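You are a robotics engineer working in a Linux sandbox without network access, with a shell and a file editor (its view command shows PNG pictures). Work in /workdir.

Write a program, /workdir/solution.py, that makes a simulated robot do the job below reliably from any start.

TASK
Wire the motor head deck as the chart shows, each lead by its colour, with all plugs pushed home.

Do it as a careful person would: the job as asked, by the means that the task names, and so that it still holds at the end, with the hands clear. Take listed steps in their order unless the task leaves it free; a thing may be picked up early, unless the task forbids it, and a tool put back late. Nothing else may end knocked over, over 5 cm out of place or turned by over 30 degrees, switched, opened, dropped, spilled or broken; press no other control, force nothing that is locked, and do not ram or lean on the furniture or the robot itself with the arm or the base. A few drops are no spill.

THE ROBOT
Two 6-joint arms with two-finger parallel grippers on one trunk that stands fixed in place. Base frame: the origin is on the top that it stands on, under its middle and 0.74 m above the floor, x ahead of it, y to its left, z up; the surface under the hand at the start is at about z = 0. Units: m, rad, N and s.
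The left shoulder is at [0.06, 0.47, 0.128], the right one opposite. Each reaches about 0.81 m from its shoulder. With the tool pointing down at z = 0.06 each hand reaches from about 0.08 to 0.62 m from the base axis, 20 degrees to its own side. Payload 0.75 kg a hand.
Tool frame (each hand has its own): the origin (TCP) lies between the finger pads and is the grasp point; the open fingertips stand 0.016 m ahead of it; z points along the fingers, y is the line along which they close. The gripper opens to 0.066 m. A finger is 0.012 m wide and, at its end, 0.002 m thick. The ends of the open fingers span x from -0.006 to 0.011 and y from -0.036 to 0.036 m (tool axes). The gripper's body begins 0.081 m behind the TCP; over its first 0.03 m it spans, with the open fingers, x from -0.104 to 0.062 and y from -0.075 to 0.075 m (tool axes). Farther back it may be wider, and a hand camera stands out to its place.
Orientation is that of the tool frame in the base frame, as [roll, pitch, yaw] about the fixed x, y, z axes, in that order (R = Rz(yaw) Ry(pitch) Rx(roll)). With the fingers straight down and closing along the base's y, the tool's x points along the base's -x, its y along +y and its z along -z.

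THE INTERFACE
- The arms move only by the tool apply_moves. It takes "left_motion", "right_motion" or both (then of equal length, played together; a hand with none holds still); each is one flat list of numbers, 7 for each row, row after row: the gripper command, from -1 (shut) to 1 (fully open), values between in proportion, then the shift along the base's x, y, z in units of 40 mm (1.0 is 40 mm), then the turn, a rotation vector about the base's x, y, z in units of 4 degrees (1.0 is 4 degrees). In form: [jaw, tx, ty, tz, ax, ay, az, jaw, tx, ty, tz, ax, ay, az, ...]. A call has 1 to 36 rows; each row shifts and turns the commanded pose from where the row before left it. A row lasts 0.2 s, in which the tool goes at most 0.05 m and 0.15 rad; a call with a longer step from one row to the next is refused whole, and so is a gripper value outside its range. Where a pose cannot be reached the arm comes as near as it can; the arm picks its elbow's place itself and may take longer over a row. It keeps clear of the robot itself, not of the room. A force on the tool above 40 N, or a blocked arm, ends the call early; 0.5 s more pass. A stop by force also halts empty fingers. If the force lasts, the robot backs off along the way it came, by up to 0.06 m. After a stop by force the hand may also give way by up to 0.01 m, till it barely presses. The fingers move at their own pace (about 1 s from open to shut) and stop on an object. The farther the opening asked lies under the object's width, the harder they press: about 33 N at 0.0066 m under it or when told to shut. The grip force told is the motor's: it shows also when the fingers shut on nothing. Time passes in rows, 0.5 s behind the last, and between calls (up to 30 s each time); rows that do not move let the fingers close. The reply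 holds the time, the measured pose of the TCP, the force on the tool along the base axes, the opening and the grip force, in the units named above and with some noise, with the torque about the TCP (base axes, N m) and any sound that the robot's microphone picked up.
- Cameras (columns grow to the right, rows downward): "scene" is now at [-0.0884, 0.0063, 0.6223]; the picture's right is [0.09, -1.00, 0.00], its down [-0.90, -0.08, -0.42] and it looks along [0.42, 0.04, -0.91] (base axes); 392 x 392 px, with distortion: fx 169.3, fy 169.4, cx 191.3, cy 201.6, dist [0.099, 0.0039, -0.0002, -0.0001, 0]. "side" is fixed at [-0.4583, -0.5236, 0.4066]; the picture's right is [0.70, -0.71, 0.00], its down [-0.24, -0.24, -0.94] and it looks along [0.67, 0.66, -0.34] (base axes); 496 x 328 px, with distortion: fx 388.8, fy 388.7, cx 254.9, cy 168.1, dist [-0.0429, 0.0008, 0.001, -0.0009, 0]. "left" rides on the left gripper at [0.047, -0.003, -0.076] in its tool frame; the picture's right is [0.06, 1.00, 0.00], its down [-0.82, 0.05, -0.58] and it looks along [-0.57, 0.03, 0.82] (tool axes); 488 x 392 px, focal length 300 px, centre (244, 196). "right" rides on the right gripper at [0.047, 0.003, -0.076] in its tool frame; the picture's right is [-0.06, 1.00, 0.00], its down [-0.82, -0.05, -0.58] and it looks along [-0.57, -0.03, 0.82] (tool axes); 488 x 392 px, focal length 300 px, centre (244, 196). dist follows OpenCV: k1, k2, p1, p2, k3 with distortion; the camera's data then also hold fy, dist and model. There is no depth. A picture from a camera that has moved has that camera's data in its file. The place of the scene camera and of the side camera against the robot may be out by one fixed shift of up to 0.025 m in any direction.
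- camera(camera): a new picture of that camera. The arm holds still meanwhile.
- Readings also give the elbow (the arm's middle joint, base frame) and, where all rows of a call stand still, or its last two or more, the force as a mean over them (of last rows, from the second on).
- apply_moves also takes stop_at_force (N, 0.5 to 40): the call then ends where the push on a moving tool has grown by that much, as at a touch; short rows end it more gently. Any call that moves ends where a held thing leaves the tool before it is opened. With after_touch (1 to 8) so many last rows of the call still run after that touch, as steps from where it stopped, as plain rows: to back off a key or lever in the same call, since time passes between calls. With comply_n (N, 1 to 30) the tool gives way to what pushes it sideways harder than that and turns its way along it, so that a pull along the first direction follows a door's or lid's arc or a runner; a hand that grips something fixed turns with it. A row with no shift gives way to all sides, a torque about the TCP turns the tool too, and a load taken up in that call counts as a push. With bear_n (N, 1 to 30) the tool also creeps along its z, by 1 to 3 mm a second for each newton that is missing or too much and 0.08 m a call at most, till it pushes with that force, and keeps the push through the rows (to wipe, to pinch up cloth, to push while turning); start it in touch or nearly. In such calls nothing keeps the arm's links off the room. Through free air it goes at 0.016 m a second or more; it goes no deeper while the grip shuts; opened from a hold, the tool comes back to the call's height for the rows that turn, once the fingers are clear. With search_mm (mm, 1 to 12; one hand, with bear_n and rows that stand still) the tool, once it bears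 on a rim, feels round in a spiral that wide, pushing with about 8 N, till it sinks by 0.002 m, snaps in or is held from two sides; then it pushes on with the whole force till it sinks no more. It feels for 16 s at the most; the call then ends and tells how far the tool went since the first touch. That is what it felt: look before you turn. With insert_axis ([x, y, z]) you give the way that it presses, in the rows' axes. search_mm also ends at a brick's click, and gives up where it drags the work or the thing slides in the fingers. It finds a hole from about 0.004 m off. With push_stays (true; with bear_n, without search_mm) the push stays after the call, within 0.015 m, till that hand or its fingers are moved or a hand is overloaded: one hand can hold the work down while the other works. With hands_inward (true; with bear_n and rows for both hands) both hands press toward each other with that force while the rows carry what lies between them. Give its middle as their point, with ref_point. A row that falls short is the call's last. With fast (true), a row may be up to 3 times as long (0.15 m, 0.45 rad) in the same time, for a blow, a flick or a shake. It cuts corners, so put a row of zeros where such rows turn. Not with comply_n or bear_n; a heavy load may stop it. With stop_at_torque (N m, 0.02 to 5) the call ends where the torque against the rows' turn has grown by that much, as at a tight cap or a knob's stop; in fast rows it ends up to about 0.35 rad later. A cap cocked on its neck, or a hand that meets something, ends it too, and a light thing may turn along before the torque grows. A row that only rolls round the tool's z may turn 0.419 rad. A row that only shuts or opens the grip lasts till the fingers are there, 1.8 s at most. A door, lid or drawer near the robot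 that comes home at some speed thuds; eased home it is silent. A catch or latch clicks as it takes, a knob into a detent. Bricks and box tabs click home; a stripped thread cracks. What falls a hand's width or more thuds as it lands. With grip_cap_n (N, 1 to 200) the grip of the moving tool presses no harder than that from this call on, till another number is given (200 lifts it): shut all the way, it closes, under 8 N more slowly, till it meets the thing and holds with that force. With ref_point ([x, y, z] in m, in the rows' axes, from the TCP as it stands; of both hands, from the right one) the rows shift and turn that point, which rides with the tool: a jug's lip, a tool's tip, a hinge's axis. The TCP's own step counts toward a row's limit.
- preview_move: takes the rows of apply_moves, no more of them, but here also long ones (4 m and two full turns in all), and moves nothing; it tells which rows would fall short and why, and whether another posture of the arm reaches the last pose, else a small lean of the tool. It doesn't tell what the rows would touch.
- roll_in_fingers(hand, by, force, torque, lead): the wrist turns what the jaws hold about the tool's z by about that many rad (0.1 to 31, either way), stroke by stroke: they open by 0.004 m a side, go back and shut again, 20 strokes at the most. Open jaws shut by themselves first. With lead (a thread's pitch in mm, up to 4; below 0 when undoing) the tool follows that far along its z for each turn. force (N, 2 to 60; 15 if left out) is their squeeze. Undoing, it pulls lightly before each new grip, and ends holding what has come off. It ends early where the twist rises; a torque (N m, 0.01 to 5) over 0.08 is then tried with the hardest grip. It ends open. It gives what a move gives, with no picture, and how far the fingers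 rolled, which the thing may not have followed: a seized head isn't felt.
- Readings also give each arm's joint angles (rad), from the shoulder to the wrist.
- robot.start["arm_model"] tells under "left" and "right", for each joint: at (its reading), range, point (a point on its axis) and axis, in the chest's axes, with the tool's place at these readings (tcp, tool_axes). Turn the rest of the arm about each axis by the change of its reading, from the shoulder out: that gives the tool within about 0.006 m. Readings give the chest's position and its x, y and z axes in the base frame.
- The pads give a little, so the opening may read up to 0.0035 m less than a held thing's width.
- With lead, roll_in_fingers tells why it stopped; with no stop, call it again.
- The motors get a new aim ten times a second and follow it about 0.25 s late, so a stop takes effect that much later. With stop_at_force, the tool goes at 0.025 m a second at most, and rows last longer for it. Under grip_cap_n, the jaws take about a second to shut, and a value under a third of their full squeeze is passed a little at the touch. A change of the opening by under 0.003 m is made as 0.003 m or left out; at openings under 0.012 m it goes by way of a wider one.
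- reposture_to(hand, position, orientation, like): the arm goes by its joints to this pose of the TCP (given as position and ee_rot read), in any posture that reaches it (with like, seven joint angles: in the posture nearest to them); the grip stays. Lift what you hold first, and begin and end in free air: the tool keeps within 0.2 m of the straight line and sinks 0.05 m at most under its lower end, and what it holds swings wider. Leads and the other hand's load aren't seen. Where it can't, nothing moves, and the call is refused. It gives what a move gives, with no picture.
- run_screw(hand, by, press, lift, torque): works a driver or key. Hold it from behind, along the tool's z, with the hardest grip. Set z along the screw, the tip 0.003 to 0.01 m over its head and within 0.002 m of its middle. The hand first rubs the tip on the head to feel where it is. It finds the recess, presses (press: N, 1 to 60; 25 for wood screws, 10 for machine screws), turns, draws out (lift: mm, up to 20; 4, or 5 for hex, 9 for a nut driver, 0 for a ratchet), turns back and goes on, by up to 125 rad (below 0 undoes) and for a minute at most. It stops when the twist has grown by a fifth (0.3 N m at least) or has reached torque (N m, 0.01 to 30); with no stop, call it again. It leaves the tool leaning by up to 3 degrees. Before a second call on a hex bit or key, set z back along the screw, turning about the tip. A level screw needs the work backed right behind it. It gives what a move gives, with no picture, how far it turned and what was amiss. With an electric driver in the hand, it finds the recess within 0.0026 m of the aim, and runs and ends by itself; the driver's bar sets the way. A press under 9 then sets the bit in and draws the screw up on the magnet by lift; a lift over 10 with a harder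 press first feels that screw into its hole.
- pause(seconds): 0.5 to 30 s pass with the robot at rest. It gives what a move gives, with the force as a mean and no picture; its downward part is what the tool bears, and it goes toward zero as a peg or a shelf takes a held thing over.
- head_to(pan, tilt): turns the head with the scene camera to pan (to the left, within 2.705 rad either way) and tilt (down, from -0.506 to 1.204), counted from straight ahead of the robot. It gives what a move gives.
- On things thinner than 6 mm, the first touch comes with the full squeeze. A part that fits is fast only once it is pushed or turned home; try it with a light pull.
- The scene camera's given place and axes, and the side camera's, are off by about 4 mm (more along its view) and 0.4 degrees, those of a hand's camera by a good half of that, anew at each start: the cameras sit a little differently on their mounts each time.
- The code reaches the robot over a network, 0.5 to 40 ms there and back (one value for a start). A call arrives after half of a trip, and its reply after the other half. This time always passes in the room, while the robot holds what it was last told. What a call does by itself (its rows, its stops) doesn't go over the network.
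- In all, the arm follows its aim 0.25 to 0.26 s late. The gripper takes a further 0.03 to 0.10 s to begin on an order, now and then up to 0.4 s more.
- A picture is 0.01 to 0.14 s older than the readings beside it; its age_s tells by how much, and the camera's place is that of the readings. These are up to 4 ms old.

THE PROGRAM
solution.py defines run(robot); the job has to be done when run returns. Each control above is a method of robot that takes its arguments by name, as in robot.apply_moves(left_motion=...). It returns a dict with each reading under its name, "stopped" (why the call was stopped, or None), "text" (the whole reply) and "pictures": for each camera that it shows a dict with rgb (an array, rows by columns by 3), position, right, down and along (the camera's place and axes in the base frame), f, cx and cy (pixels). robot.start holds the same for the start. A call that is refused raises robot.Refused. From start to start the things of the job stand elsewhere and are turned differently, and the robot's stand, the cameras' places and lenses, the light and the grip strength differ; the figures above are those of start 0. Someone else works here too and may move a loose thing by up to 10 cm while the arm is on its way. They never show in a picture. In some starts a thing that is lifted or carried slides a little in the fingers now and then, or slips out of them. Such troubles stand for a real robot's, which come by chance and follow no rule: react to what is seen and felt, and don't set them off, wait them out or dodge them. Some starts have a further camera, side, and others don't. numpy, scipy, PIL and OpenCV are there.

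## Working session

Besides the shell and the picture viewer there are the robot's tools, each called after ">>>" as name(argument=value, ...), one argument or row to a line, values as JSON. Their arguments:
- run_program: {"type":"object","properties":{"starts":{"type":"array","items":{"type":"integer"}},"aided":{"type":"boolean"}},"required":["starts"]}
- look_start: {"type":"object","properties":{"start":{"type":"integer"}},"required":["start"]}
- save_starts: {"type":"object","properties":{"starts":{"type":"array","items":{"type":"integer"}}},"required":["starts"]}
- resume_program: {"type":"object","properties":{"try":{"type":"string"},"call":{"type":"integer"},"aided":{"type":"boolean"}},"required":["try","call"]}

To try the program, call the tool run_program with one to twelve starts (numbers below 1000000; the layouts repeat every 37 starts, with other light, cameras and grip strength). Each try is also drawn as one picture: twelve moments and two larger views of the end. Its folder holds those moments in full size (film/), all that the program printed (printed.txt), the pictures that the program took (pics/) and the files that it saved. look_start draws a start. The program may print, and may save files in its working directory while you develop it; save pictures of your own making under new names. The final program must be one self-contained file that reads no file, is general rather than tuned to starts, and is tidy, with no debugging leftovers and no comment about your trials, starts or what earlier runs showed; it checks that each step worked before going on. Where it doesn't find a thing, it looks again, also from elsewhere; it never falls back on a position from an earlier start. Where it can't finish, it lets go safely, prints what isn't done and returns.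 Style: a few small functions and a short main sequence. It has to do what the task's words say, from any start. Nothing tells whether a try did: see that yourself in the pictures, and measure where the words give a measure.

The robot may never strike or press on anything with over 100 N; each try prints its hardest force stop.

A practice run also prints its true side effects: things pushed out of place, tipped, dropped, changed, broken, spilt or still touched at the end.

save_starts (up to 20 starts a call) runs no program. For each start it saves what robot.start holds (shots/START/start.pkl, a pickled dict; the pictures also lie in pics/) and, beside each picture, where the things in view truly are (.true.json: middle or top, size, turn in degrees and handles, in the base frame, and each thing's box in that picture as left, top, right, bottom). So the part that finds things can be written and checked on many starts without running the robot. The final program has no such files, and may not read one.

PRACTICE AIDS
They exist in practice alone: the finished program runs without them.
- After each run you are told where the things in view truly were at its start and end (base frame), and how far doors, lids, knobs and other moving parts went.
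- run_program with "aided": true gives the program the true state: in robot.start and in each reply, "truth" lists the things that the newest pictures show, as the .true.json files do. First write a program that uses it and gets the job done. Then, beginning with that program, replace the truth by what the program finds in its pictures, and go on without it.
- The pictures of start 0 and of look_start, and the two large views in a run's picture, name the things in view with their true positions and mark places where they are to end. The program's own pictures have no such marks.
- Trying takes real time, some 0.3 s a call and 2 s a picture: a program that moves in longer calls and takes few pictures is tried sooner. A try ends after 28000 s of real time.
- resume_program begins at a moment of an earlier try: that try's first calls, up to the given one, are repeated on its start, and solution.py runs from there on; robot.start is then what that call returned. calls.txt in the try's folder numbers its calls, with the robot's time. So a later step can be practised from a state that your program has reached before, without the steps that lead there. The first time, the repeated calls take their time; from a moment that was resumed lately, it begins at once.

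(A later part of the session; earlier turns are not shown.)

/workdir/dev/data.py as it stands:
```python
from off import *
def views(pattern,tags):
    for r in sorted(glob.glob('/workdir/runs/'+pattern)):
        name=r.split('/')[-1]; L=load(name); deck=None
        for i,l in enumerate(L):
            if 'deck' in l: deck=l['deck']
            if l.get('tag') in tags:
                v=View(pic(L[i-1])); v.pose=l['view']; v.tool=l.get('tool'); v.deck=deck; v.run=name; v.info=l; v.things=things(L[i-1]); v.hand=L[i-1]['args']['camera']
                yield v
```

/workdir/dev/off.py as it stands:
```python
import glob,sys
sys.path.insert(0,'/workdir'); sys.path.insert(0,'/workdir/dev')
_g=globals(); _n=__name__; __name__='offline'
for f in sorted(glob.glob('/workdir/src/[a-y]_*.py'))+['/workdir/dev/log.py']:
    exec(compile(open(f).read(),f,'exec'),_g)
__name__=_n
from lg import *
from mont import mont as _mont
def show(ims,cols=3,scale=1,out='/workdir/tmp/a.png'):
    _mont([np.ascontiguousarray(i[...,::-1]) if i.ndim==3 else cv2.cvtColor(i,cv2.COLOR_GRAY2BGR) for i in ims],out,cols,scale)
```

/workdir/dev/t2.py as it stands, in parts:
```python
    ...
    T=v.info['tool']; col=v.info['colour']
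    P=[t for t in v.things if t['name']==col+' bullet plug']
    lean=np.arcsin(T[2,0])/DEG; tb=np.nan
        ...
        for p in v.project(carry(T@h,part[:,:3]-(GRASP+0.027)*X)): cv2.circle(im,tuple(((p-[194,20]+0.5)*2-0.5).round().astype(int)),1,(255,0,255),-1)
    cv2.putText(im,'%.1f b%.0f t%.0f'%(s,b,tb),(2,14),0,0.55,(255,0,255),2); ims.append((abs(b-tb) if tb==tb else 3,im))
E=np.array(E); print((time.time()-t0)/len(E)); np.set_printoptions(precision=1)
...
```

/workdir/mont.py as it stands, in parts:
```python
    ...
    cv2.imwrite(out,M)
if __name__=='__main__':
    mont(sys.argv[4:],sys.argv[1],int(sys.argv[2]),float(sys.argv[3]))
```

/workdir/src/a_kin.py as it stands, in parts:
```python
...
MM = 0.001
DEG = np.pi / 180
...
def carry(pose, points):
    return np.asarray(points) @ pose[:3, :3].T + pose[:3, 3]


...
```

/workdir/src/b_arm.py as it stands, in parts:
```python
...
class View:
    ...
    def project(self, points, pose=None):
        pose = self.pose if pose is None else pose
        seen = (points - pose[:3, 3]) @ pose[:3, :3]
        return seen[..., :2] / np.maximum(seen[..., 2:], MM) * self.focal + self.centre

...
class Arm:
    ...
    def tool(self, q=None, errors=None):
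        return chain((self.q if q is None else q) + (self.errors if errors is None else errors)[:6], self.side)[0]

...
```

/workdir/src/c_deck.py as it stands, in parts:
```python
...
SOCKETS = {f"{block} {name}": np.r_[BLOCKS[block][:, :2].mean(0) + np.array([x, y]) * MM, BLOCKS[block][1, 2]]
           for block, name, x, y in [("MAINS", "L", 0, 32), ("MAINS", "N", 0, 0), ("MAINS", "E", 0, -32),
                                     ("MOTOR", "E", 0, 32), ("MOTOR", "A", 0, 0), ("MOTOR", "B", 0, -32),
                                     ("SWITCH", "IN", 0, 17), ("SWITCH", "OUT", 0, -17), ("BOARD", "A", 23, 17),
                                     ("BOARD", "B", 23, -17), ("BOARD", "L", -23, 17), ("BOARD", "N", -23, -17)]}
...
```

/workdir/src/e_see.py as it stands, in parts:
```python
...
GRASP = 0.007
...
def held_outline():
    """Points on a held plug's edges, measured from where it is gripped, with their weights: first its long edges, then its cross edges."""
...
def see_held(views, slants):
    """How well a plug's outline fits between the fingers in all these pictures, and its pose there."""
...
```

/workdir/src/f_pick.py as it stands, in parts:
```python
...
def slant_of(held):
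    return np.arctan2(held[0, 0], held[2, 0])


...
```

View /workdir/tmp/a.png

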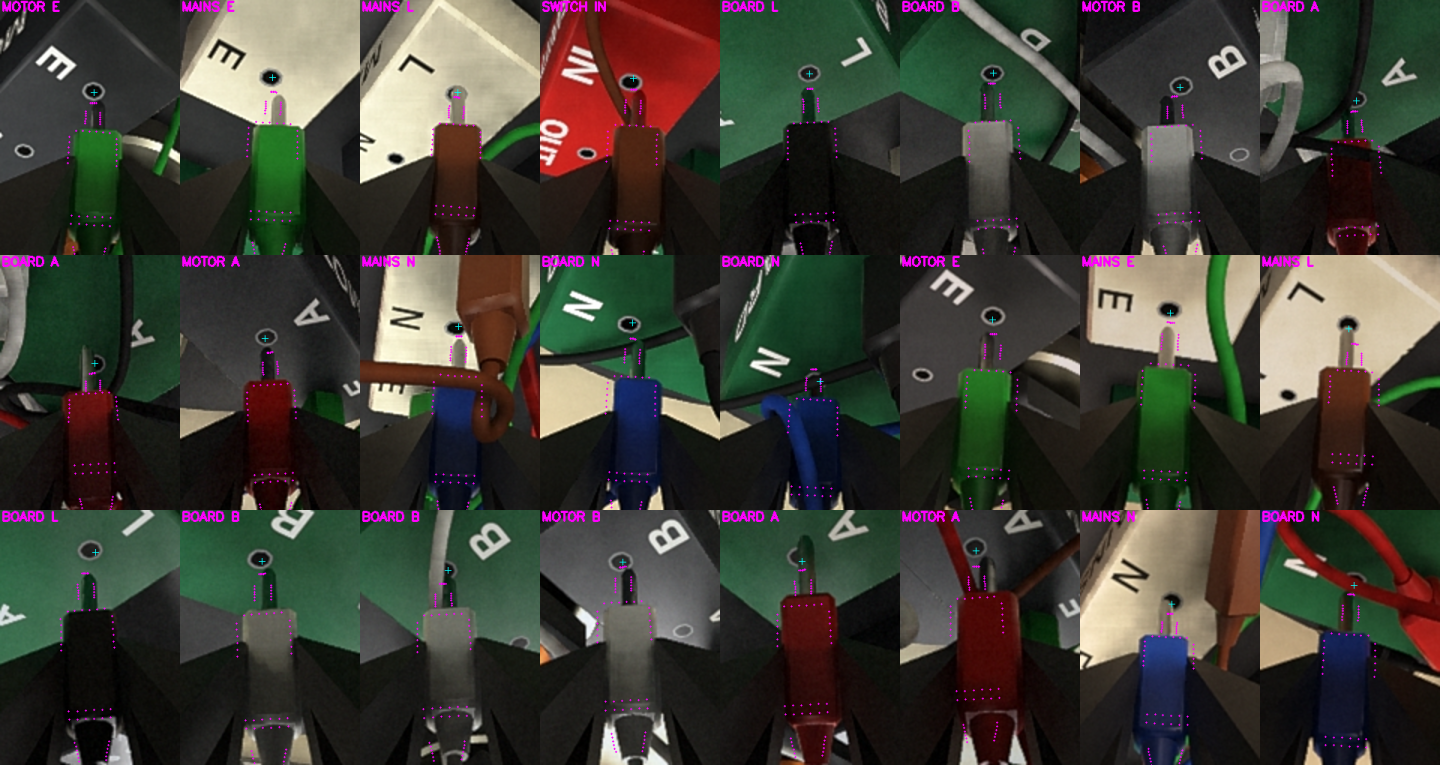

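```bash
cd /workdir && cat > dev/t4.py <<'E'
from data import *
np.set_printoptions(precision=1)
def truth_of(v,col):
    P=[t for t in v.things if t['name']==col+' bullet plug']
    return min(P,key=lambda t:np.linalg.norm(t['centre']-v.tool[:3,3])) if P else None
def cases(pattern):
  for run in sorted(glob.glob('/workdir/runs/'+pattern)):
    V=list(views(run.split('/')[-1],['pivoted','over','home']))
    off=[np.array(truth_of(v,v.info['colour'])['centre'])-carry(v.deck,SOCKETS[v.info['socket']]) for v in V if v.info['tag']=='home' and truth_of(v,v.info['colour'])]
    off=np.median(off,0)*[1,1,0]
    for i,v in enumerate(V):
        if v.info['tag']=='pivoted' and V[i-1].info['tag']=='pivoted' and (i+1==len(V) or V[i+1].info['tag']!='pivoted' or V[i-2].info['tag']!='pivoted'):
            t=truth_of(v,v.info['colour']); b=c=None
            if t:
                b=t['tilt']-np.arcsin(v.tool[2,0])/DEG; c=carry(np.linalg.inv(v.tool),t['centre']-off)
                c=c+0.024*np.array([np.sin(b*DEG),0,np.cos(b*DEG)])
            o=V[i+1] if i+1<len(V) and V[i+1].info['tag']=='over' else None; co=None
            if o and t:
                t=truth_of(o,v.info['colour']); co=carry(np.linalg.inv(o.tool),t['centre']-off)+0.024*np.array([np.sin(b*DEG),0,np.cos(b*DEG)])
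            yield V[i-1:i+1],o,b,c,co
def draw(v,h,txt):
    im=cv2.resize(v.rgb[30:210,194:294],None,fx=2,fy=2,interpolation=cv2.INTER_CUBIC)
    for part in held_outline():
        for p in carry(v.tool@h,part[:,:3]-(GRASP+0.027)*X): cv2.circle(im,tuple(((v.project(p)-[194,30]+0.5)*2-0.5).round().astype(int)),1,(255,0,255),-1)
    cv2.putText(im,txt,(2,14),0,0.55,(255,0,255),2); return im
if __name__=='__main__':
  ims=[]
  for vs,o,b,c,co in cases(sys.argv[1]):
    s,h=see_held(vs,np.arange(18,65,3)*DEG)
    if b is not None: print('%-5s %.1f b %.0f true %.0f'%(vs[0].info['colour'],s,slant_of(h)/DEG,b),'tip',h[:3,3]/MM,'err',(h[:3,3]-c)/MM,'over-piv',None if co is None else (co-c)/MM)
    ims.append(draw(vs[1],h,'%.1f b%.0f t%.0f'%(s,slant_of(h)/DEG,b or 0)))
  show(ims[:27],9,0.8)
E
cd dev; python3 t4.py '018*'
```

```text
green 4.6 b 25 true 24 tip [12.5 -0.5 43.1] err [-0.3 -1.6  3. ] over-piv [ 0.6 -0.1  1.2]
green 5.1 b 27 true 23 tip [15.  -0.5 41.3] err [-1.8 -1.5  7.9] over-piv [-0.8 -0.2  1. ]
brown 4.4 b 24 true 34 tip [13.2 -0.5 44.4] err [-3.2 -1.4  3.8] over-piv [ 0.8 -1.6  0.9]
brown 5.3 b 32 true 30 tip [17.  -0.2 39.7] err [-2.   0.4  4.8] over-piv [-0.3  2.3 -0.3]
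black 5.4 b 31 true 30 tip [14.6  0.9 42.4] err [-0.5  0.1  3.4] over-piv [ 0.7 -1.2 -1.5]
red   4.2 b 25 true 25 tip [ 9.4  0.9 41.2] err [ 1.2  0.3 -4.1] over-piv [ 0.3 -0.9 -0.9]
red   4.5 b 15 true 40 tip [ 7.1  0.7 42. ] err [-9.2  0.2 10. ] over-piv [ 1.  -0.9 -0.4]
red   5.4 b 29 true 28 tip [13.1  0.7 42.5] err [-1.3  0.9  3.2] over-piv [ 0.5 -0.  -0.3]
blue  5.2 b 37 true 35 tip [18.2 -0.2 41. ] err [ 0.8 -0.9  2.4] over-piv [ 1.5 -0.7 -0.1]
blue  5.1 b 35 true 33 tip [17.  -0.9 41.6] err [-0.3 -2.5  2.4] over-piv [-0.4  0.8  0.7]
blue  4.1 b 25 true 24 tip [10.1 -0.5 40.8] err [-0.3 -1.3  0.5] over-piv [-0.3  0.6  1.3]
green 5.0 b 33 true 32 tip [15.9  0.7 41.2] err [ 0.3 -0.8  4.3] over-piv [ 1.  -2.8 -0.3]
green 5.2 b 43 true 41 tip [21.3  0.7 35.8] err [ 0.8 -0.   3.7] over-piv None
green 5.3 b 37 true 35 tip [18.5  0.3 37.5] err [-0.2 -1.   4.7] over-piv [-0.7 -1.7  0.6]
brown 4.6 b 24 true 34 tip [12.6  1.2 45.6] err [-4.4 -0.6  9.3] over-piv [ 0.7 -3.   0.3]
black 4.9 b 33 true 31 tip [15.3 -0.2 39.9] err [-0.1  0.4  1.7] over-piv [-0.2  2.5 -1.2]
red   4.7 b 32 true 51 tip [17.2 -0.5 40.4] err [-5.8 -0.1  7.8] over-piv [2.5 2.1 0.1]
red   4.5 b 29 true 25 tip [16.6 -1.4 43.1] err [-2.5 -0.2 13.5] over-piv [ 0.1  2.2 -1.4]
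blue  4.4 b 19 true 29 tip [ 8.8  0.5 44.4] err [-2.5 -0.8  4.6] over-piv [ 1.3 -2.  -0.1]
blue  4.8 b 44 true 42 tip [19.6  0.7 35.7] err [ 0.8 -1.1  2.8] over-piv None
blue  5.1 b 35 true 34 tip [15.7  0.4 39. ] err [ 0.1 -0.8  3.8] over-piv [ 0.2 -1.3  1. ]
```

View /workdir/tmp/a.png

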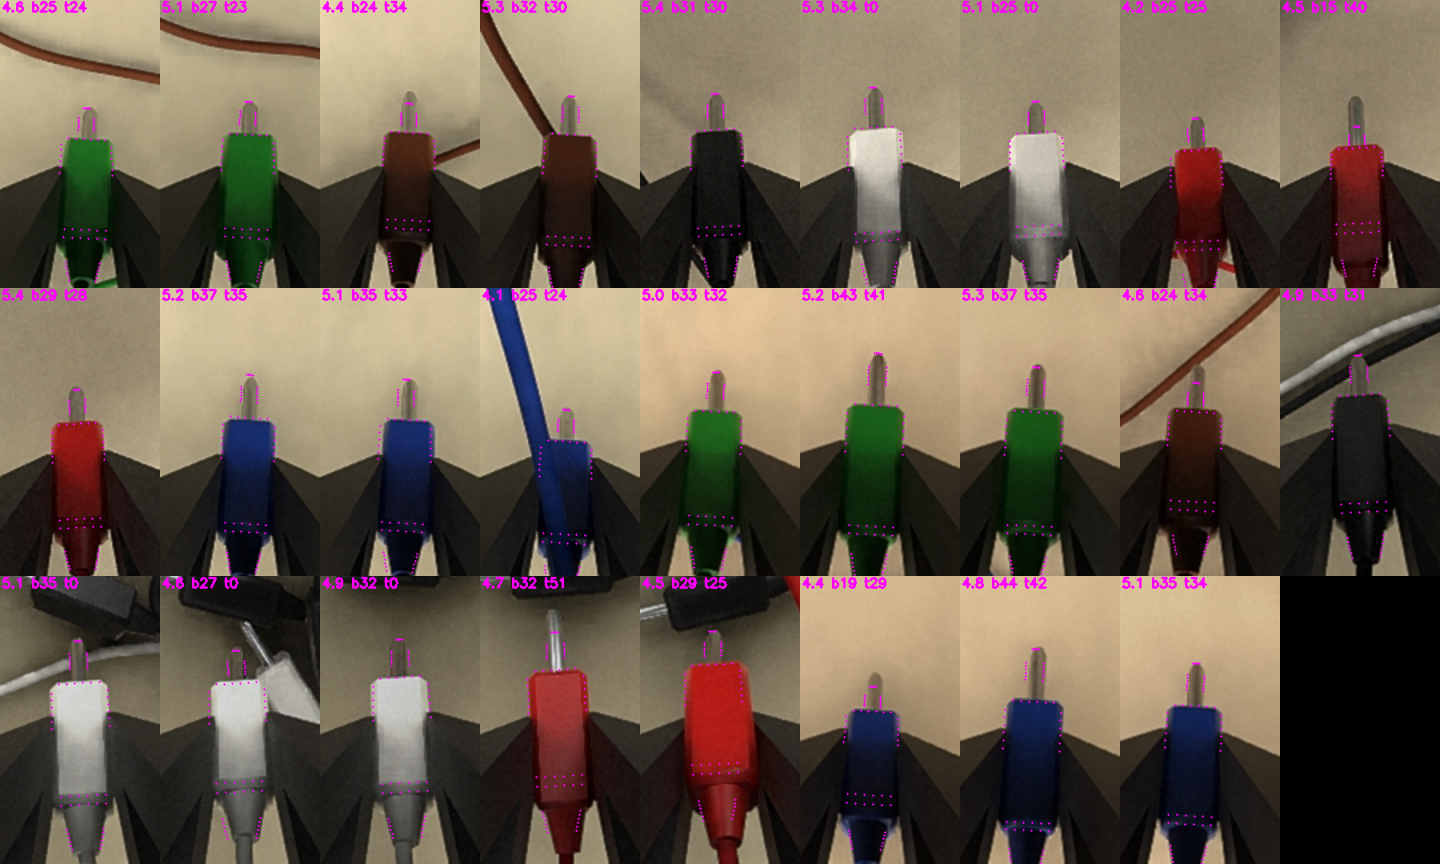

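```bash
cd /workdir; wc -l src/*.py dev/*.py; cat src/a_kin.py src/b_arm.py
```

```text
   80 src/a_kin.py
  133 src/b_arm.py
  159 src/c_deck.py
   73 src/d_cal.py
  102 src/e_see.py
  124 src/f_pick.py
  110 src/g_plug.py
   46 dev/ba0.py
   39 dev/ba1.py
   40 dev/base0.py
   59 dev/base1.py
   24 dev/base2.py
    9 dev/data.py
  132 dev/deck0.py
   24 dev/e1.py
   13 dev/e2.py
   33 dev/e3.py
   13 dev/e4.py
   15 dev/e5.py
   14 dev/e6.py
   38 dev/e7.py
    9 dev/e8.py
   18 dev/f1.py
   29 dev/f2.py
   41 dev/f3.py
   23 dev/f4.py
   31 dev/fit1.py
   29 dev/kin0.py
    9 dev/lay.py
   10 dev/lg.py
   44 dev/log.py
   10 dev/off.py
   33 dev/t1.py
   24 dev/t2.py
   21 dev/t3.py
   32 dev/t4.py
   14 dev/t_track.py
 1657 total
"""Wires the motor head deck as its chart shows."""
import itertools

import cv2
import numpy as np
from scipy.optimize import least_squares
from scipy.spatial.transform import Rotation

X, Y, Z = np.eye(3)
MM = 0.001
DEG = np.pi / 180


# ---------------------------------------------------------------- frames and kinematics

def turn(vector):
    return cv2.Rodrigues(np.array(vector, float))[0]


def turn_of(matrix):
    return Rotation.from_matrix(matrix).as_rotvec()


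def frame(axes=np.eye(3), origin=(0, 0, 0)):
    pose = np.eye(4)
    pose[:3, :3], pose[:3, 3] = axes, origin
    return pose


def carry(pose, points):
    return np.asarray(points) @ pose[:3, :3].T + pose[:3, 3]


def shifted(pose, by):
    return frame(pose[:3, :3], pose[:3, 3] + by)


def level(angle):
    return np.array([np.cos(angle), np.sin(angle), 0])


def heading_of(pose):
    return np.arctan2(pose[1, 0], pose[0, 0])


def hand_pose(heading, lean, place, point=(0, 0, 0)):
    """Fingers down and tipped by lean toward the camera's side, which faces heading; the tool's point is at place."""
    axes = turn(heading * Z) @ np.diag([1, -1, -1]) @ turn(lean * Y)
    return frame(axes, place - axes @ point)


SHOULDER = np.array([0.06, 0.47, 0.128])
LINKS = np.array([[0, 0, 0], [0.05955, 0, 0.3], [0.2, 0, 0], [0.1, 0, 0], [0.1047, 0, 0], [0.095, 0, 0]])
FLANGE = turn(np.pi / 2 * Y)
LOWEST = np.array([-3.0, -1.78, 0.6, -1.5, 0.35, -3.05])
HIGHEST = np.array([3.0, 1.2, 3.0, 1.5, 2.17, 3.05])


def chain(q, side):
    """The tool's pose and its Jacobian at the joint angles q."""
    axes, place, screws = np.eye(3), SHOULDER * [1, side, 1], []
    for axis, angle, link in zip((-side * Z, Y, Y, -side * X, Y, -side * X), q - [0, 0, np.pi / 2, 0, 0, 0], LINKS):
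        screws.append((axes @ axis, place))
        axes = axes @ turn(axis * angle)
        place = place + axes @ link
    spin, pivot = np.transpose(screws, (1, 0, 2))
    return frame(axes @ FLANGE, place), np.c_[np.cross(spin, place - pivot), spin].T


def joints_for(pose, side):
    """Joint angles for a pose of the tool, with the forearm the right way up."""
    wrist = carry(pose, -LINKS[4:, 0].sum() * Z) - SHOULDER * [1, side, 1]
    upper, fore, span = np.linalg.norm(LINKS[1]), LINKS[2:4, 0].sum(), np.linalg.norm(wrist)
    swing, rise = np.arctan2(wrist[1], wrist[0]), np.arcsin(wrist[2] / span)
    shoulder = np.arctan2(LINKS[1, 2], LINKS[1, 0]) - rise - np.arccos(min(1, (upper**2 + span**2 - fore**2) / (2 * upper * span)))
    pitch = np.arccos(min(1, (fore**2 + span**2 - upper**2) / (2 * fore * span))) - rise
    m = (turn(swing * Z) @ turn(pitch * Y)).T @ pose[:3, :3] @ FLANGE.T
    s = 1 if m[2, 0] < 0 else -1
    return np.array([-side * swing, shoulder, pitch - shoulder + np.pi / 2, -side * np.arctan2(s * m[1, 0], -s * m[2, 0]),
                     s * np.arccos(np.clip(m[0, 0], -1, 1)), -side * np.arctan2(s * m[0, 1], s * m[0, 2])])


# ---------------------------------------------------------------- cameras and arms

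OPEN = 0.066


class Trouble(Exception):
    """A step did not do what it should."""


class View:
    """A picture with the pose and the lens of its camera."""

    def __init__(self, picture, before=np.eye(4), after=np.eye(4)):
        self.rgb = np.asarray(picture["rgb"])
        u, _, v = np.linalg.svd(np.c_[picture["right"], picture["down"], picture["along"]])
        self.given = frame(u @ v, picture["position"])
        self.pose = before @ self.given @ after
        self.focal, self.centre = picture["f"], np.array([picture["cx"], picture["cy"]]) - 0.5
        self.lens = np.array(picture.get("dist", np.zeros(5)), float)

    def project(self, points, pose=None):
        pose = self.pose if pose is None else pose
        seen = (points - pose[:3, 3]) @ pose[:3, :3]
        return seen[..., :2] / np.maximum(seen[..., 2:], MM) * self.focal + self.centre

    def on_level(self, pixels, height):
        flat = (np.array(pixels, float) - self.centre) / self.focal
        rays = cv2.undistortPoints(flat.reshape(-1, 1, 2), np.eye(3), self.lens)[:, 0]
        rays = np.c_[rays, np.ones(len(rays))] @ self.pose[:3, :3].T
        return self.pose[:3, 3] + rays * (height - self.pose[2, 3]) / np.minimum(rays[:, 2:], -1e-3)


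class Arm:
    """One arm, driven in true poses: its readings are corrected by the calibration in self.errors."""
    STIFFNESS = np.array([150, 200, 210, 60, 100, 10])
    STICTION = np.array([5, 7, 8, 2, 2, 4]) * 1e-3
    SLACK = np.array([1.2, 1.5, 1.5, 2.5, 2.5, 10]) * 1e-3

    def __init__(self, robot, name, side):
        self.robot, self.name, self.side = robot, name, side
        self.shoulder = SHOULDER * [1, side, 1]
        self.errors, self.sag, self.drag = np.zeros(12), np.zeros(6), np.zeros(6)
        self.read(robot.start)
        self.aim, self.opening = self.q, self.width
        reading = frame(Rotation.from_euler("xyz", robot.start[name + "_ee_rot"]).as_matrix(), robot.start[name + "_position"])
        self.nominal_mount = np.linalg.inv(reading) @ View(robot.start["pictures"][name]).pose

    def read(self, reply):
        self.reply = reply
        self.q = np.delete(reply[self.name + "_joint angles"], 2)
        self.width = reply[self.name + "_gripper_width"]

    def tool(self, q=None, errors=None):
        return chain((self.q if q is None else q) + (self.errors if errors is None else errors)[:6], self.side)[0]

    def mount(self):
        return self.nominal_mount @ frame(turn(self.errors[6:9]), self.errors[9:])

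    def joints(self, pose):
        return joints_for(pose, self.side) - self.errors[:6]

    def reaches(self, pose):
        q = self.joints(pose)
        return np.all((q > LOWEST) & (q < HIGHEST))

    def look(self):
        reply = self.robot.camera(camera=self.name)
        view = View(reply["pictures"][self.name], self.tool() @ np.linalg.inv(chain(self.q, self.side)[0]), np.linalg.inv(self.nominal_mount) @ self.mount())
        view.q, view.tool = self.q, self.tool()
        return view

    def play(self, aims=(), rest=0, **options):
        """Commands these joint angles one after the other, then rests; tells whether nothing stopped it."""
        jaw, rows = np.clip(self.opening / 0.033 - 1, -1, 1), []
        for aim in aims:
            for count in itertools.count(1):
                poses = [chain(q, self.side)[0] for q in np.linspace(self.aim, aim, count + 1)]
                steps = np.array([np.r_[b[:3, 3] - a[:3, 3], turn_of(b[:3, :3] @ a[:3, :3].T)] for a, b in zip(poses, poses[1:])])
                if np.all(np.linalg.norm(steps.reshape(-1, 2, 3), axis=2) < [0.048, 0.145]):
                    break
            rows += [np.r_[jaw, step / np.repeat([0.04, 4 * DEG], 3)] for step in steps]
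            self.aim = aim
        rows += [np.r_[jaw, np.zeros(6)]] * rest
        for first in range(0, len(rows), 36):
            self.read(self.robot.apply_moves(**{self.name + "_motion": np.ravel(rows[first:first + 36]).tolist()}, **options))
            if self.reply["stopped"] or "out of reach" in self.reply["text"]:
                self.aim = self.q
                return False
        return True

    def way(self, poses, step):
        """Joint angles along straight ways of the tool through these poses."""
        way = [self.q]
        for pose in poses:
            q, goal = way[-1], self.joints(pose)
            start, end = (chain(angles, self.side)[0][:3, 3] for angles in (q, goal))
            count = int(max(np.linalg.norm(end - start) / step, np.abs(goal - q).max() / 0.13)) + 1
            for part in np.arange(1, count + 1) / count:
                way.append(joints_for(frame(chain(q + (goal - q) * part, self.side)[0][:3, :3], start + (end - start) * part), self.side))
        return way

    def move(self, *poses, step=0.03, **options):
        return self.follow(self.way(poses, step), **options)

    def follow(self, way, push=None, point=np.zeros(3), **options):
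        """Takes the joints along the way, leading them by their sag, their friction and a push at the tool's point."""
        aims = []
        for before, q in zip(way, way[1:]):
            self.drag = np.clip(self.drag + (q - before) / 0.001, -1, 1)
            aims.append(q + self.sag + self.drag * self.STICTION)
            if push is not None:
                pose, jacobian = chain(q + self.errors[:6], self.side)
                aims[-1] += jacobian.T @ np.r_[push, np.cross(pose[:3, :3] @ point, push)] / self.STIFFNESS
        done = self.play(aims, **options)
        if done and push is None:
            self.sag = np.clip(self.aim - self.q - self.drag * self.STICTION, -0.05, 0.05)
        return done

    def settle(self, pose, point=np.zeros(3), within=MM, tries=4):
        """Moves in free air till the tool's point is that near its place."""
        way, goal = self.way([pose], 0.02), self.joints(pose)
        for _ in range(tries):
            if not self.follow(way):
                raise Trouble(f"the {self.name} arm was stopped on its way")
            if np.linalg.norm(carry(self.tool(), point) - carry(pose, point)) < within:
                break
            way = [self.q, np.where(abs(goal - self.q) > self.SLACK, goal, self.q)]

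    def grip(self, opening, rest=1):
        self.opening = opening
        self.play(rest=rest)
```

```bash
cd /workdir; cat src/c_deck.py src/d_cal.py
```

```text
# ---------------------------------------------------------------- the deck

DISC_RADIUS, DISC_TOP = 0.148, 0.0142
BLOCKS = {"MAINS": np.array([[-60.4, 22.9, 0], [-22.9, 121.7, 40.3]]) * MM,
          "MOTOR": np.array([[11.2, 6.4, 0], [49.2, 106.4, 54.3]]) * MM,
          "SWITCH": np.array([[-120.3, -35.1, 0], [-82.9, 36.3, 44.4]]) * MM,
          "BOARD": np.array([[-51.9, -109.0, 0], [35.2, -33.8, 40.4]]) * MM}
MOTOR_BODY = np.array([[45, -5, 0], [120, 70, 70]]) * MM
SOCKETS = {f"{block} {name}": np.r_[BLOCKS[block][:, :2].mean(0) + np.array([x, y]) * MM, BLOCKS[block][1, 2]]
           for block, name, x, y in [("MAINS", "L", 0, 32), ("MAINS", "N", 0, 0), ("MAINS", "E", 0, -32),
                                     ("MOTOR", "E", 0, 32), ("MOTOR", "A", 0, 0), ("MOTOR", "B", 0, -32),
                                     ("SWITCH", "IN", 0, 17), ("SWITCH", "OUT", 0, -17), ("BOARD", "A", 23, 17),
                                     ("BOARD", "B", 23, -17), ("BOARD", "L", -23, 17), ("BOARD", "N", -23, -17)]}
CORNERS = np.array([[x, y, top] for (x0, y0, _), (x1, y1, top) in BLOCKS.values() for x, y in ((x0, y0), (x1, y1))])
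OPEN_FINGERS = [np.array([(0, 158), (140, 116), (156, 120), (160, 166), (80, 392), (0, 392)]),
                np.array([(488, 158), (346, 116), (330, 120), (326, 166), (400, 392), (488, 392)])]
RED, GREEN, LIGHT, DARK, RING = range(5)


def sample(image, pixels, how=cv2.INTER_LINEAR):
    return cv2.remap(image, pixels[..., 0].astype("f4"), pixels[..., 1].astype("f4"), how, borderValue=0)


def deck_edges():
    """Points on the deck's edges, each with its direction, its kind of contrast and the normals of its two faces."""
    edges = []
    for block, kind in (("SWITCH", RED), ("BOARD", GREEN), ("MAINS", LIGHT)):
        (x0, y0, _), (x1, y1, top) = BLOCKS[block]
        corners, normals = np.array([(x0, y0, 0), (x1, y0, 0), (x1, y1, 0), (x0, y1, 0)]), [-Y, X, Y, -X]
        for i in range(4):
            a, b, high, low = corners[i], corners[(i + 1) % 4], top * Z, DISC_TOP * Z
            for start, end, face, count in ((a + high, b + high, Z, 12), (b + low, a + low, -Z, 6), (b + high, b + low, normals[(i + 1) % 4], 4)):
                edges += [(start + (end - start) * (k + 0.5) / count, end - start, kind, face, normals[i]) for k in range(count)]
    edges += [(level(a) * DISC_RADIUS + DISC_TOP * Z, level(a + np.pi / 2), DARK, Z, level(a)) for a in np.arange(90) * 4 * DEG]
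    for name, place in SOCKETS.items():
        radius, kind = (2.2 * MM, DARK) if name.startswith("MAINS") else (2.6 * MM, RING)
        edges += [(place + level(a) * radius, level(a + np.pi / 2), kind, Z, -Z) for a in np.arange(8) * 45 * DEG]
    points, along, kinds, face, other = map(np.array, zip(*edges))
    return points, along / np.linalg.norm(along, axis=1)[:, None], kinds, face, other


EDGES = deck_edges()


def hidden(points, eye):
    """Which points of the deck its blocks hide from the eye."""
    covered = np.zeros(len(points), bool)
    for low, high in [*BLOCKS.values(), MOTOR_BODY]:
        a, b = (low + MM - points) / (eye - points + 1e-9), (high - MM - points) / (eye - points + 1e-9)
        covered |= np.maximum(np.minimum(a, b).max(1), 0) < np.maximum(a, b).min(1)
    return covered


def outline(view, camera):
    """The deck's outline points that this camera pose (deck axes) shows: points, kinds, pixels and inward normals."""
    points, along, kinds, face, other = EDGES
    to_eye = camera[:3, 3] - points
    front = (face * to_eye).sum(1) > 0
    keep = (front != ((other * to_eye).sum(1) > 0)) & (to_eye @ camera[:3, 2] < -0.03) & ~hidden(points, camera[:3, 3])
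    pixels = view.project(points[keep], camera)
    tangent = view.project((points + along * MM)[keep], camera) - pixels
    tangent *= np.where(front[keep], 1, -1)[:, None] / (np.linalg.norm(tangent, axis=1)[:, None] + 1e-9)
    return points[keep], kinds[keep], pixels, tangent[:, ::-1] * [1, -1]


def contrasts(rgb):
    r, g, b = cv2.split(rgb.astype("f4"))
    light = np.log((r + g + b) / 3 + 25)
    return [2 * (r - g) / (r + g + 40), 3 * (g - r) / (r + g + 40), 0.8 * light, -0.8 * light, 1.5 * light]


def free_part(view, fingers=OPEN_FINGERS):
    free = cv2.fillPoly(np.ones(view.rgb.shape[:2], "f4"), fingers, 0)
    return cv2.erode(free, np.ones((5, 5)), borderValue=0)


def nudged(pose, step):
    return frame(turn(step[:3]) @ pose[:3, :3], pose[:3, 3] + step[3:])


def coarse_cameras(view, camera, layers, free):
    """Camera poses near the given one, at which the deck's outline lies best on the picture's edges."""
    slopes = [[cv2.Sobel(cv2.GaussianBlur(layer, (0, 0), 2.5), -1, *way, scale=1.5) * free for way in ((1, 0), (0, 1))] for layer in layers[:RING]]
    shifts, found = np.array(list(itertools.product(range(-48, 49, 4), repeat=2))), []
    for roll, ahead in itertools.product(np.arange(-6, 7, 3) * DEG, (-0.01, 0, 0.01)):
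        trial = camera @ frame(turn(roll * Z), ahead * Z)
        _, kinds, pixels, normals = outline(view, trial)
        score = np.zeros(len(shifts))
        for kind in set(kinds) - {RING}:
            at, normal = pixels[kinds == kind, None] + shifts, normals[kinds == kind]
            score += np.tanh(sample(slopes[kind][0], at) * normal[:, :1] + sample(slopes[kind][1], at) * normal[:, 1:]).sum(0)
        right, down = shifts[score.argmax()] / 330
        found.append((score.max(), trial @ frame(turn([down, -right, 0]))))
    return [pose for _, pose in sorted(found, key=lambda item: -item[0])[:3]]


def edge_offsets(layers, free, kinds, pixels, normals, spread):
    """How far along its normal each outline point finds its edge, and how clearly."""
    steps = np.arange(-3 * spread - 2, 3 * spread + 2.1, 0.5)
    at = pixels[:, None] + steps[:, None] * normals[:, None]
    strength = np.zeros(at.shape[:2])
    for kind in set(kinds):
        line = sample(layers[kind], at[kinds == kind])
        if kind != RING:
            strength[kinds == kind, 2:-2] = line[:, 4:] - line[:, :-4]
        elif spread <= 2:
            strength[kinds == kind, 3:-3] = line[:, 3:-3] - np.maximum(line[:, 6:], line[:, :-6])
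    strength = (np.maximum(strength, 0) * sample(free, at, cv2.INTER_NEAREST)) ** 4
    weight = strength / (0.15**4 + strength.max(1, keepdims=True)) * np.exp(-0.5 * (steps / spread) ** 2)
    total = weight.sum(1) + 1e-9
    return weight @ steps / total, total / (total + 0.5)


def fit_camera(view, camera, layers, free, doubt, spreads=(6, 4, 4, 3, 2, 2, 1.5, 1.5, 1, 1, 1)):
    """Pulls the camera's pose till the deck's outline lies on the edges; also gives how many points agree."""
    moved = np.zeros(6)
    for spread in spreads:
        points, kinds, pixels, normals = outline(view, camera)
        offsets, clear = edge_offsets(layers, free, kinds, pixels, normals, spread)
        slope = np.array([((view.project(points, nudged(camera, d)) - pixels) * normals).sum(1) for d in np.eye(6) * 1e-5]).T / 1e-5
        weight = 2 * clear / (spread**2 + (1.5 * offsets) ** 2)
        step = np.linalg.solve(slope.T * weight @ slope + np.diag(doubt**-2), slope.T * weight @ offsets - moved / doubt**2)
        camera, moved = nudged(camera, step), moved + step
    return (clear / (1 + 2 * offsets**2)).sum(), camera


def track_deck(view, deck):
    """The camera's pose in the deck's axes, from an open hand's picture, and how many outline points agree."""
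    layers, free = contrasts(view.rgb), free_part(view)
    sharp = [cv2.GaussianBlur(layer, (0, 0), 0.7) for layer in layers]
    starts = coarse_cameras(view, np.linalg.inv(deck) @ view.pose, layers, free)
    return max((fit_camera(view, start, sharp, free, np.repeat([0.07, 0.012], 3)) for start in starts), key=lambda fit: fit[0])


def patches(view, mask):
    """Middle and area, on the level of the blocks' tops, of each solid patch of the mask."""
    size = 2 * int(0.005 * view.focal / view.pose[2, 3] + 0.5) + 1
    mask = cv2.morphologyEx(cv2.morphologyEx(mask.astype("u1"), cv2.MORPH_OPEN, np.ones((2, 2))), cv2.MORPH_CLOSE, np.ones((3, 3)))
    found = []
    for contour in cv2.findContours(cv2.morphologyEx(mask, cv2.MORPH_OPEN, np.ones((size, size))), cv2.RETR_EXTERNAL, cv2.CHAIN_APPROX_NONE)[0]:
        moments = cv2.moments(cv2.convexHull(view.on_level(contour[:, 0], 0.035)[:, :2].astype("f4")))
        if moments["m00"] > 5e-4:
            found.append((np.array([moments["m10"], moments["m01"], 0]) / moments["m00"], moments["m00"]))
    return found


def rough_deck(view):
    """The deck's pose from its red and its green block, or None."""
    red, green = contrasts(cv2.GaussianBlur(view.rgb, (0, 0), 0.7))[:2]
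    switch, board = (BLOCKS[name].mean(0) * [1, 1, 0] for name in ("SWITCH", "BOARD"))
    best, deck = 12, None
    for (a, area_a), (b, area_b) in itertools.product(patches(view, red > 0.55), patches(view, (green > 0.3) & (view.rgb[..., 1] > view.rgb[..., 2]))):
        misfit = ((np.linalg.norm(b - a) - np.linalg.norm(board - switch)) / 0.01) ** 2 + (np.log([area_a / 0.0028, area_b / 0.0065]) ** 2).sum() / 0.15
        if misfit < best and np.linalg.norm(a) < 0.6:
            axes = turn((np.arctan2(*(b - a)[1::-1]) - np.arctan2(*(board - switch)[1::-1])) * Z)
            best, deck = misfit, frame(axes, (a + b) / 2 - axes @ (switch + board) / 2)
    return deck


# ---------------------------------------------------------------- calibration

def unit(vector):
    return np.asarray(vector, float) / np.linalg.norm(vector)


def looking_pose(arm, eye, target, heading):
    """The tool's pose that points its camera from the eye at the target, drawn toward the shoulder till it is in reach."""
    for back in np.arange(0, 0.4, 0.02):
        place = eye + unit((SHOULDER * [1, arm.side, 1] - eye) * [1, 1, 0]) * back
        along = unit(target - place)
        right = unit(np.cross(along, level(heading)))
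        pose = frame(np.c_[right, np.cross(along, right), along], place) @ np.linalg.inv(arm.mount())
        if arm.reaches(pose):
            return pose
    raise Trouble("no place to look from")


def park(arm):
    arm.move(hand_pose(np.pi - arm.side * 45 * DEG, 0, np.array([0.22, 0.36 * arm.side, 0.24])))


def adjust(arms, deck, sightings):
    """Fits the arms' joint and camera errors and the deck's pose to all sightings of the deck."""
    doubt = np.r_[np.array([2, 2, 2, 4, 3, 4, 0.25, 0.25, 0.25]) * DEG, np.array([2, 2, 3]) * MM]

    def misfit(x):
        pose, rows = frame(turn(x[2] * Z), [x[0], x[1], 0]), [x[3:] / np.tile(doubt, len(arms))]
        for arm, view, camera in sightings:
            errors = x[3:].reshape(-1, 12)[arms.index(arm)]
            eye = arm.tool(view.q, errors) @ np.linalg.inv(chain(view.q, arm.side)[0]) @ view.given @ frame(turn(errors[6:9]), errors[9:])
            gap = carry(np.linalg.inv(eye) @ pose, CORNERS) - carry(np.linalg.inv(camera), CORNERS)
            rows.append((gap / [1.5 * MM, 1.5 * MM, 2 * MM]).ravel())
        return np.concatenate(rows)

    start = np.r_[deck[:2, 3], turn_of(deck[:3, :3])[2], np.ravel([arm.errors for arm in arms])]
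    x = least_squares(misfit, start, loss="soft_l1", f_scale=2, x_scale=0.01, ftol=1e-4).x
    for arm, errors in zip(arms, x[3:].reshape(-1, 12)):
        arm.errors = errors
    return frame(turn(x[2] * Z), [x[0], x[1], 0])


def find_deck(robot):
    for pan, tilt in ((0, 1.1), (0.3, 1.2), (-0.3, 1.2), (0, 0.8)):
        robot.head_to(pan=pan, tilt=tilt)
        deck = rough_deck(View(robot.camera(camera="scene")["pictures"]["scene"]))
        if deck is not None:
            return deck
    raise Trouble("the deck was not found")


def calibrate(arms, deck):
    """Each hand looks at the deck from several sides, which tells where the deck and the hands truly are."""
    sightings = []
    for arm in arms:
        seen = 0
        for swing, aside, height in ((90, 0.05, 0.3), (90, 0.17, 0.2), (135, 0.1, 0.24), (180, 0.06, 0.25), (45, 0.03, 0.24), (0, 0.13, 0.22), (-45, 0.08, 0.25), (-80, 0.08, 0.24)):
            heading, middle = np.pi - arm.side * swing * DEG, deck[:3, 3] + [-0.02, 0, 0.03]
            eye = np.maximum(middle + level(heading) * aside + height * Z, [0.1, -1, 0])
            arm.move(looking_pose(arm, eye, middle - level(heading) * 0.02, heading))
            view = arm.look()
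            guesses = [deck] if seen else [deck, rough_deck(view)]
            agree, camera = max((track_deck(view, guess) for guess in guesses if guess is not None), key=lambda fit: fit[0])
            note("calib", arm.name, round(agree), ((view.pose @ np.linalg.inv(camera))[:3, 3] - deck[:3, 3]) / MM)
            if agree > 70:
                sightings.append((arm, view, camera))
                deck, seen = adjust(arms, deck, sightings), seen + 1
        park(arm)
        if seen < 4:
            raise Trouble(f"the {arm.name} hand did not see the deck")
    return deck
```

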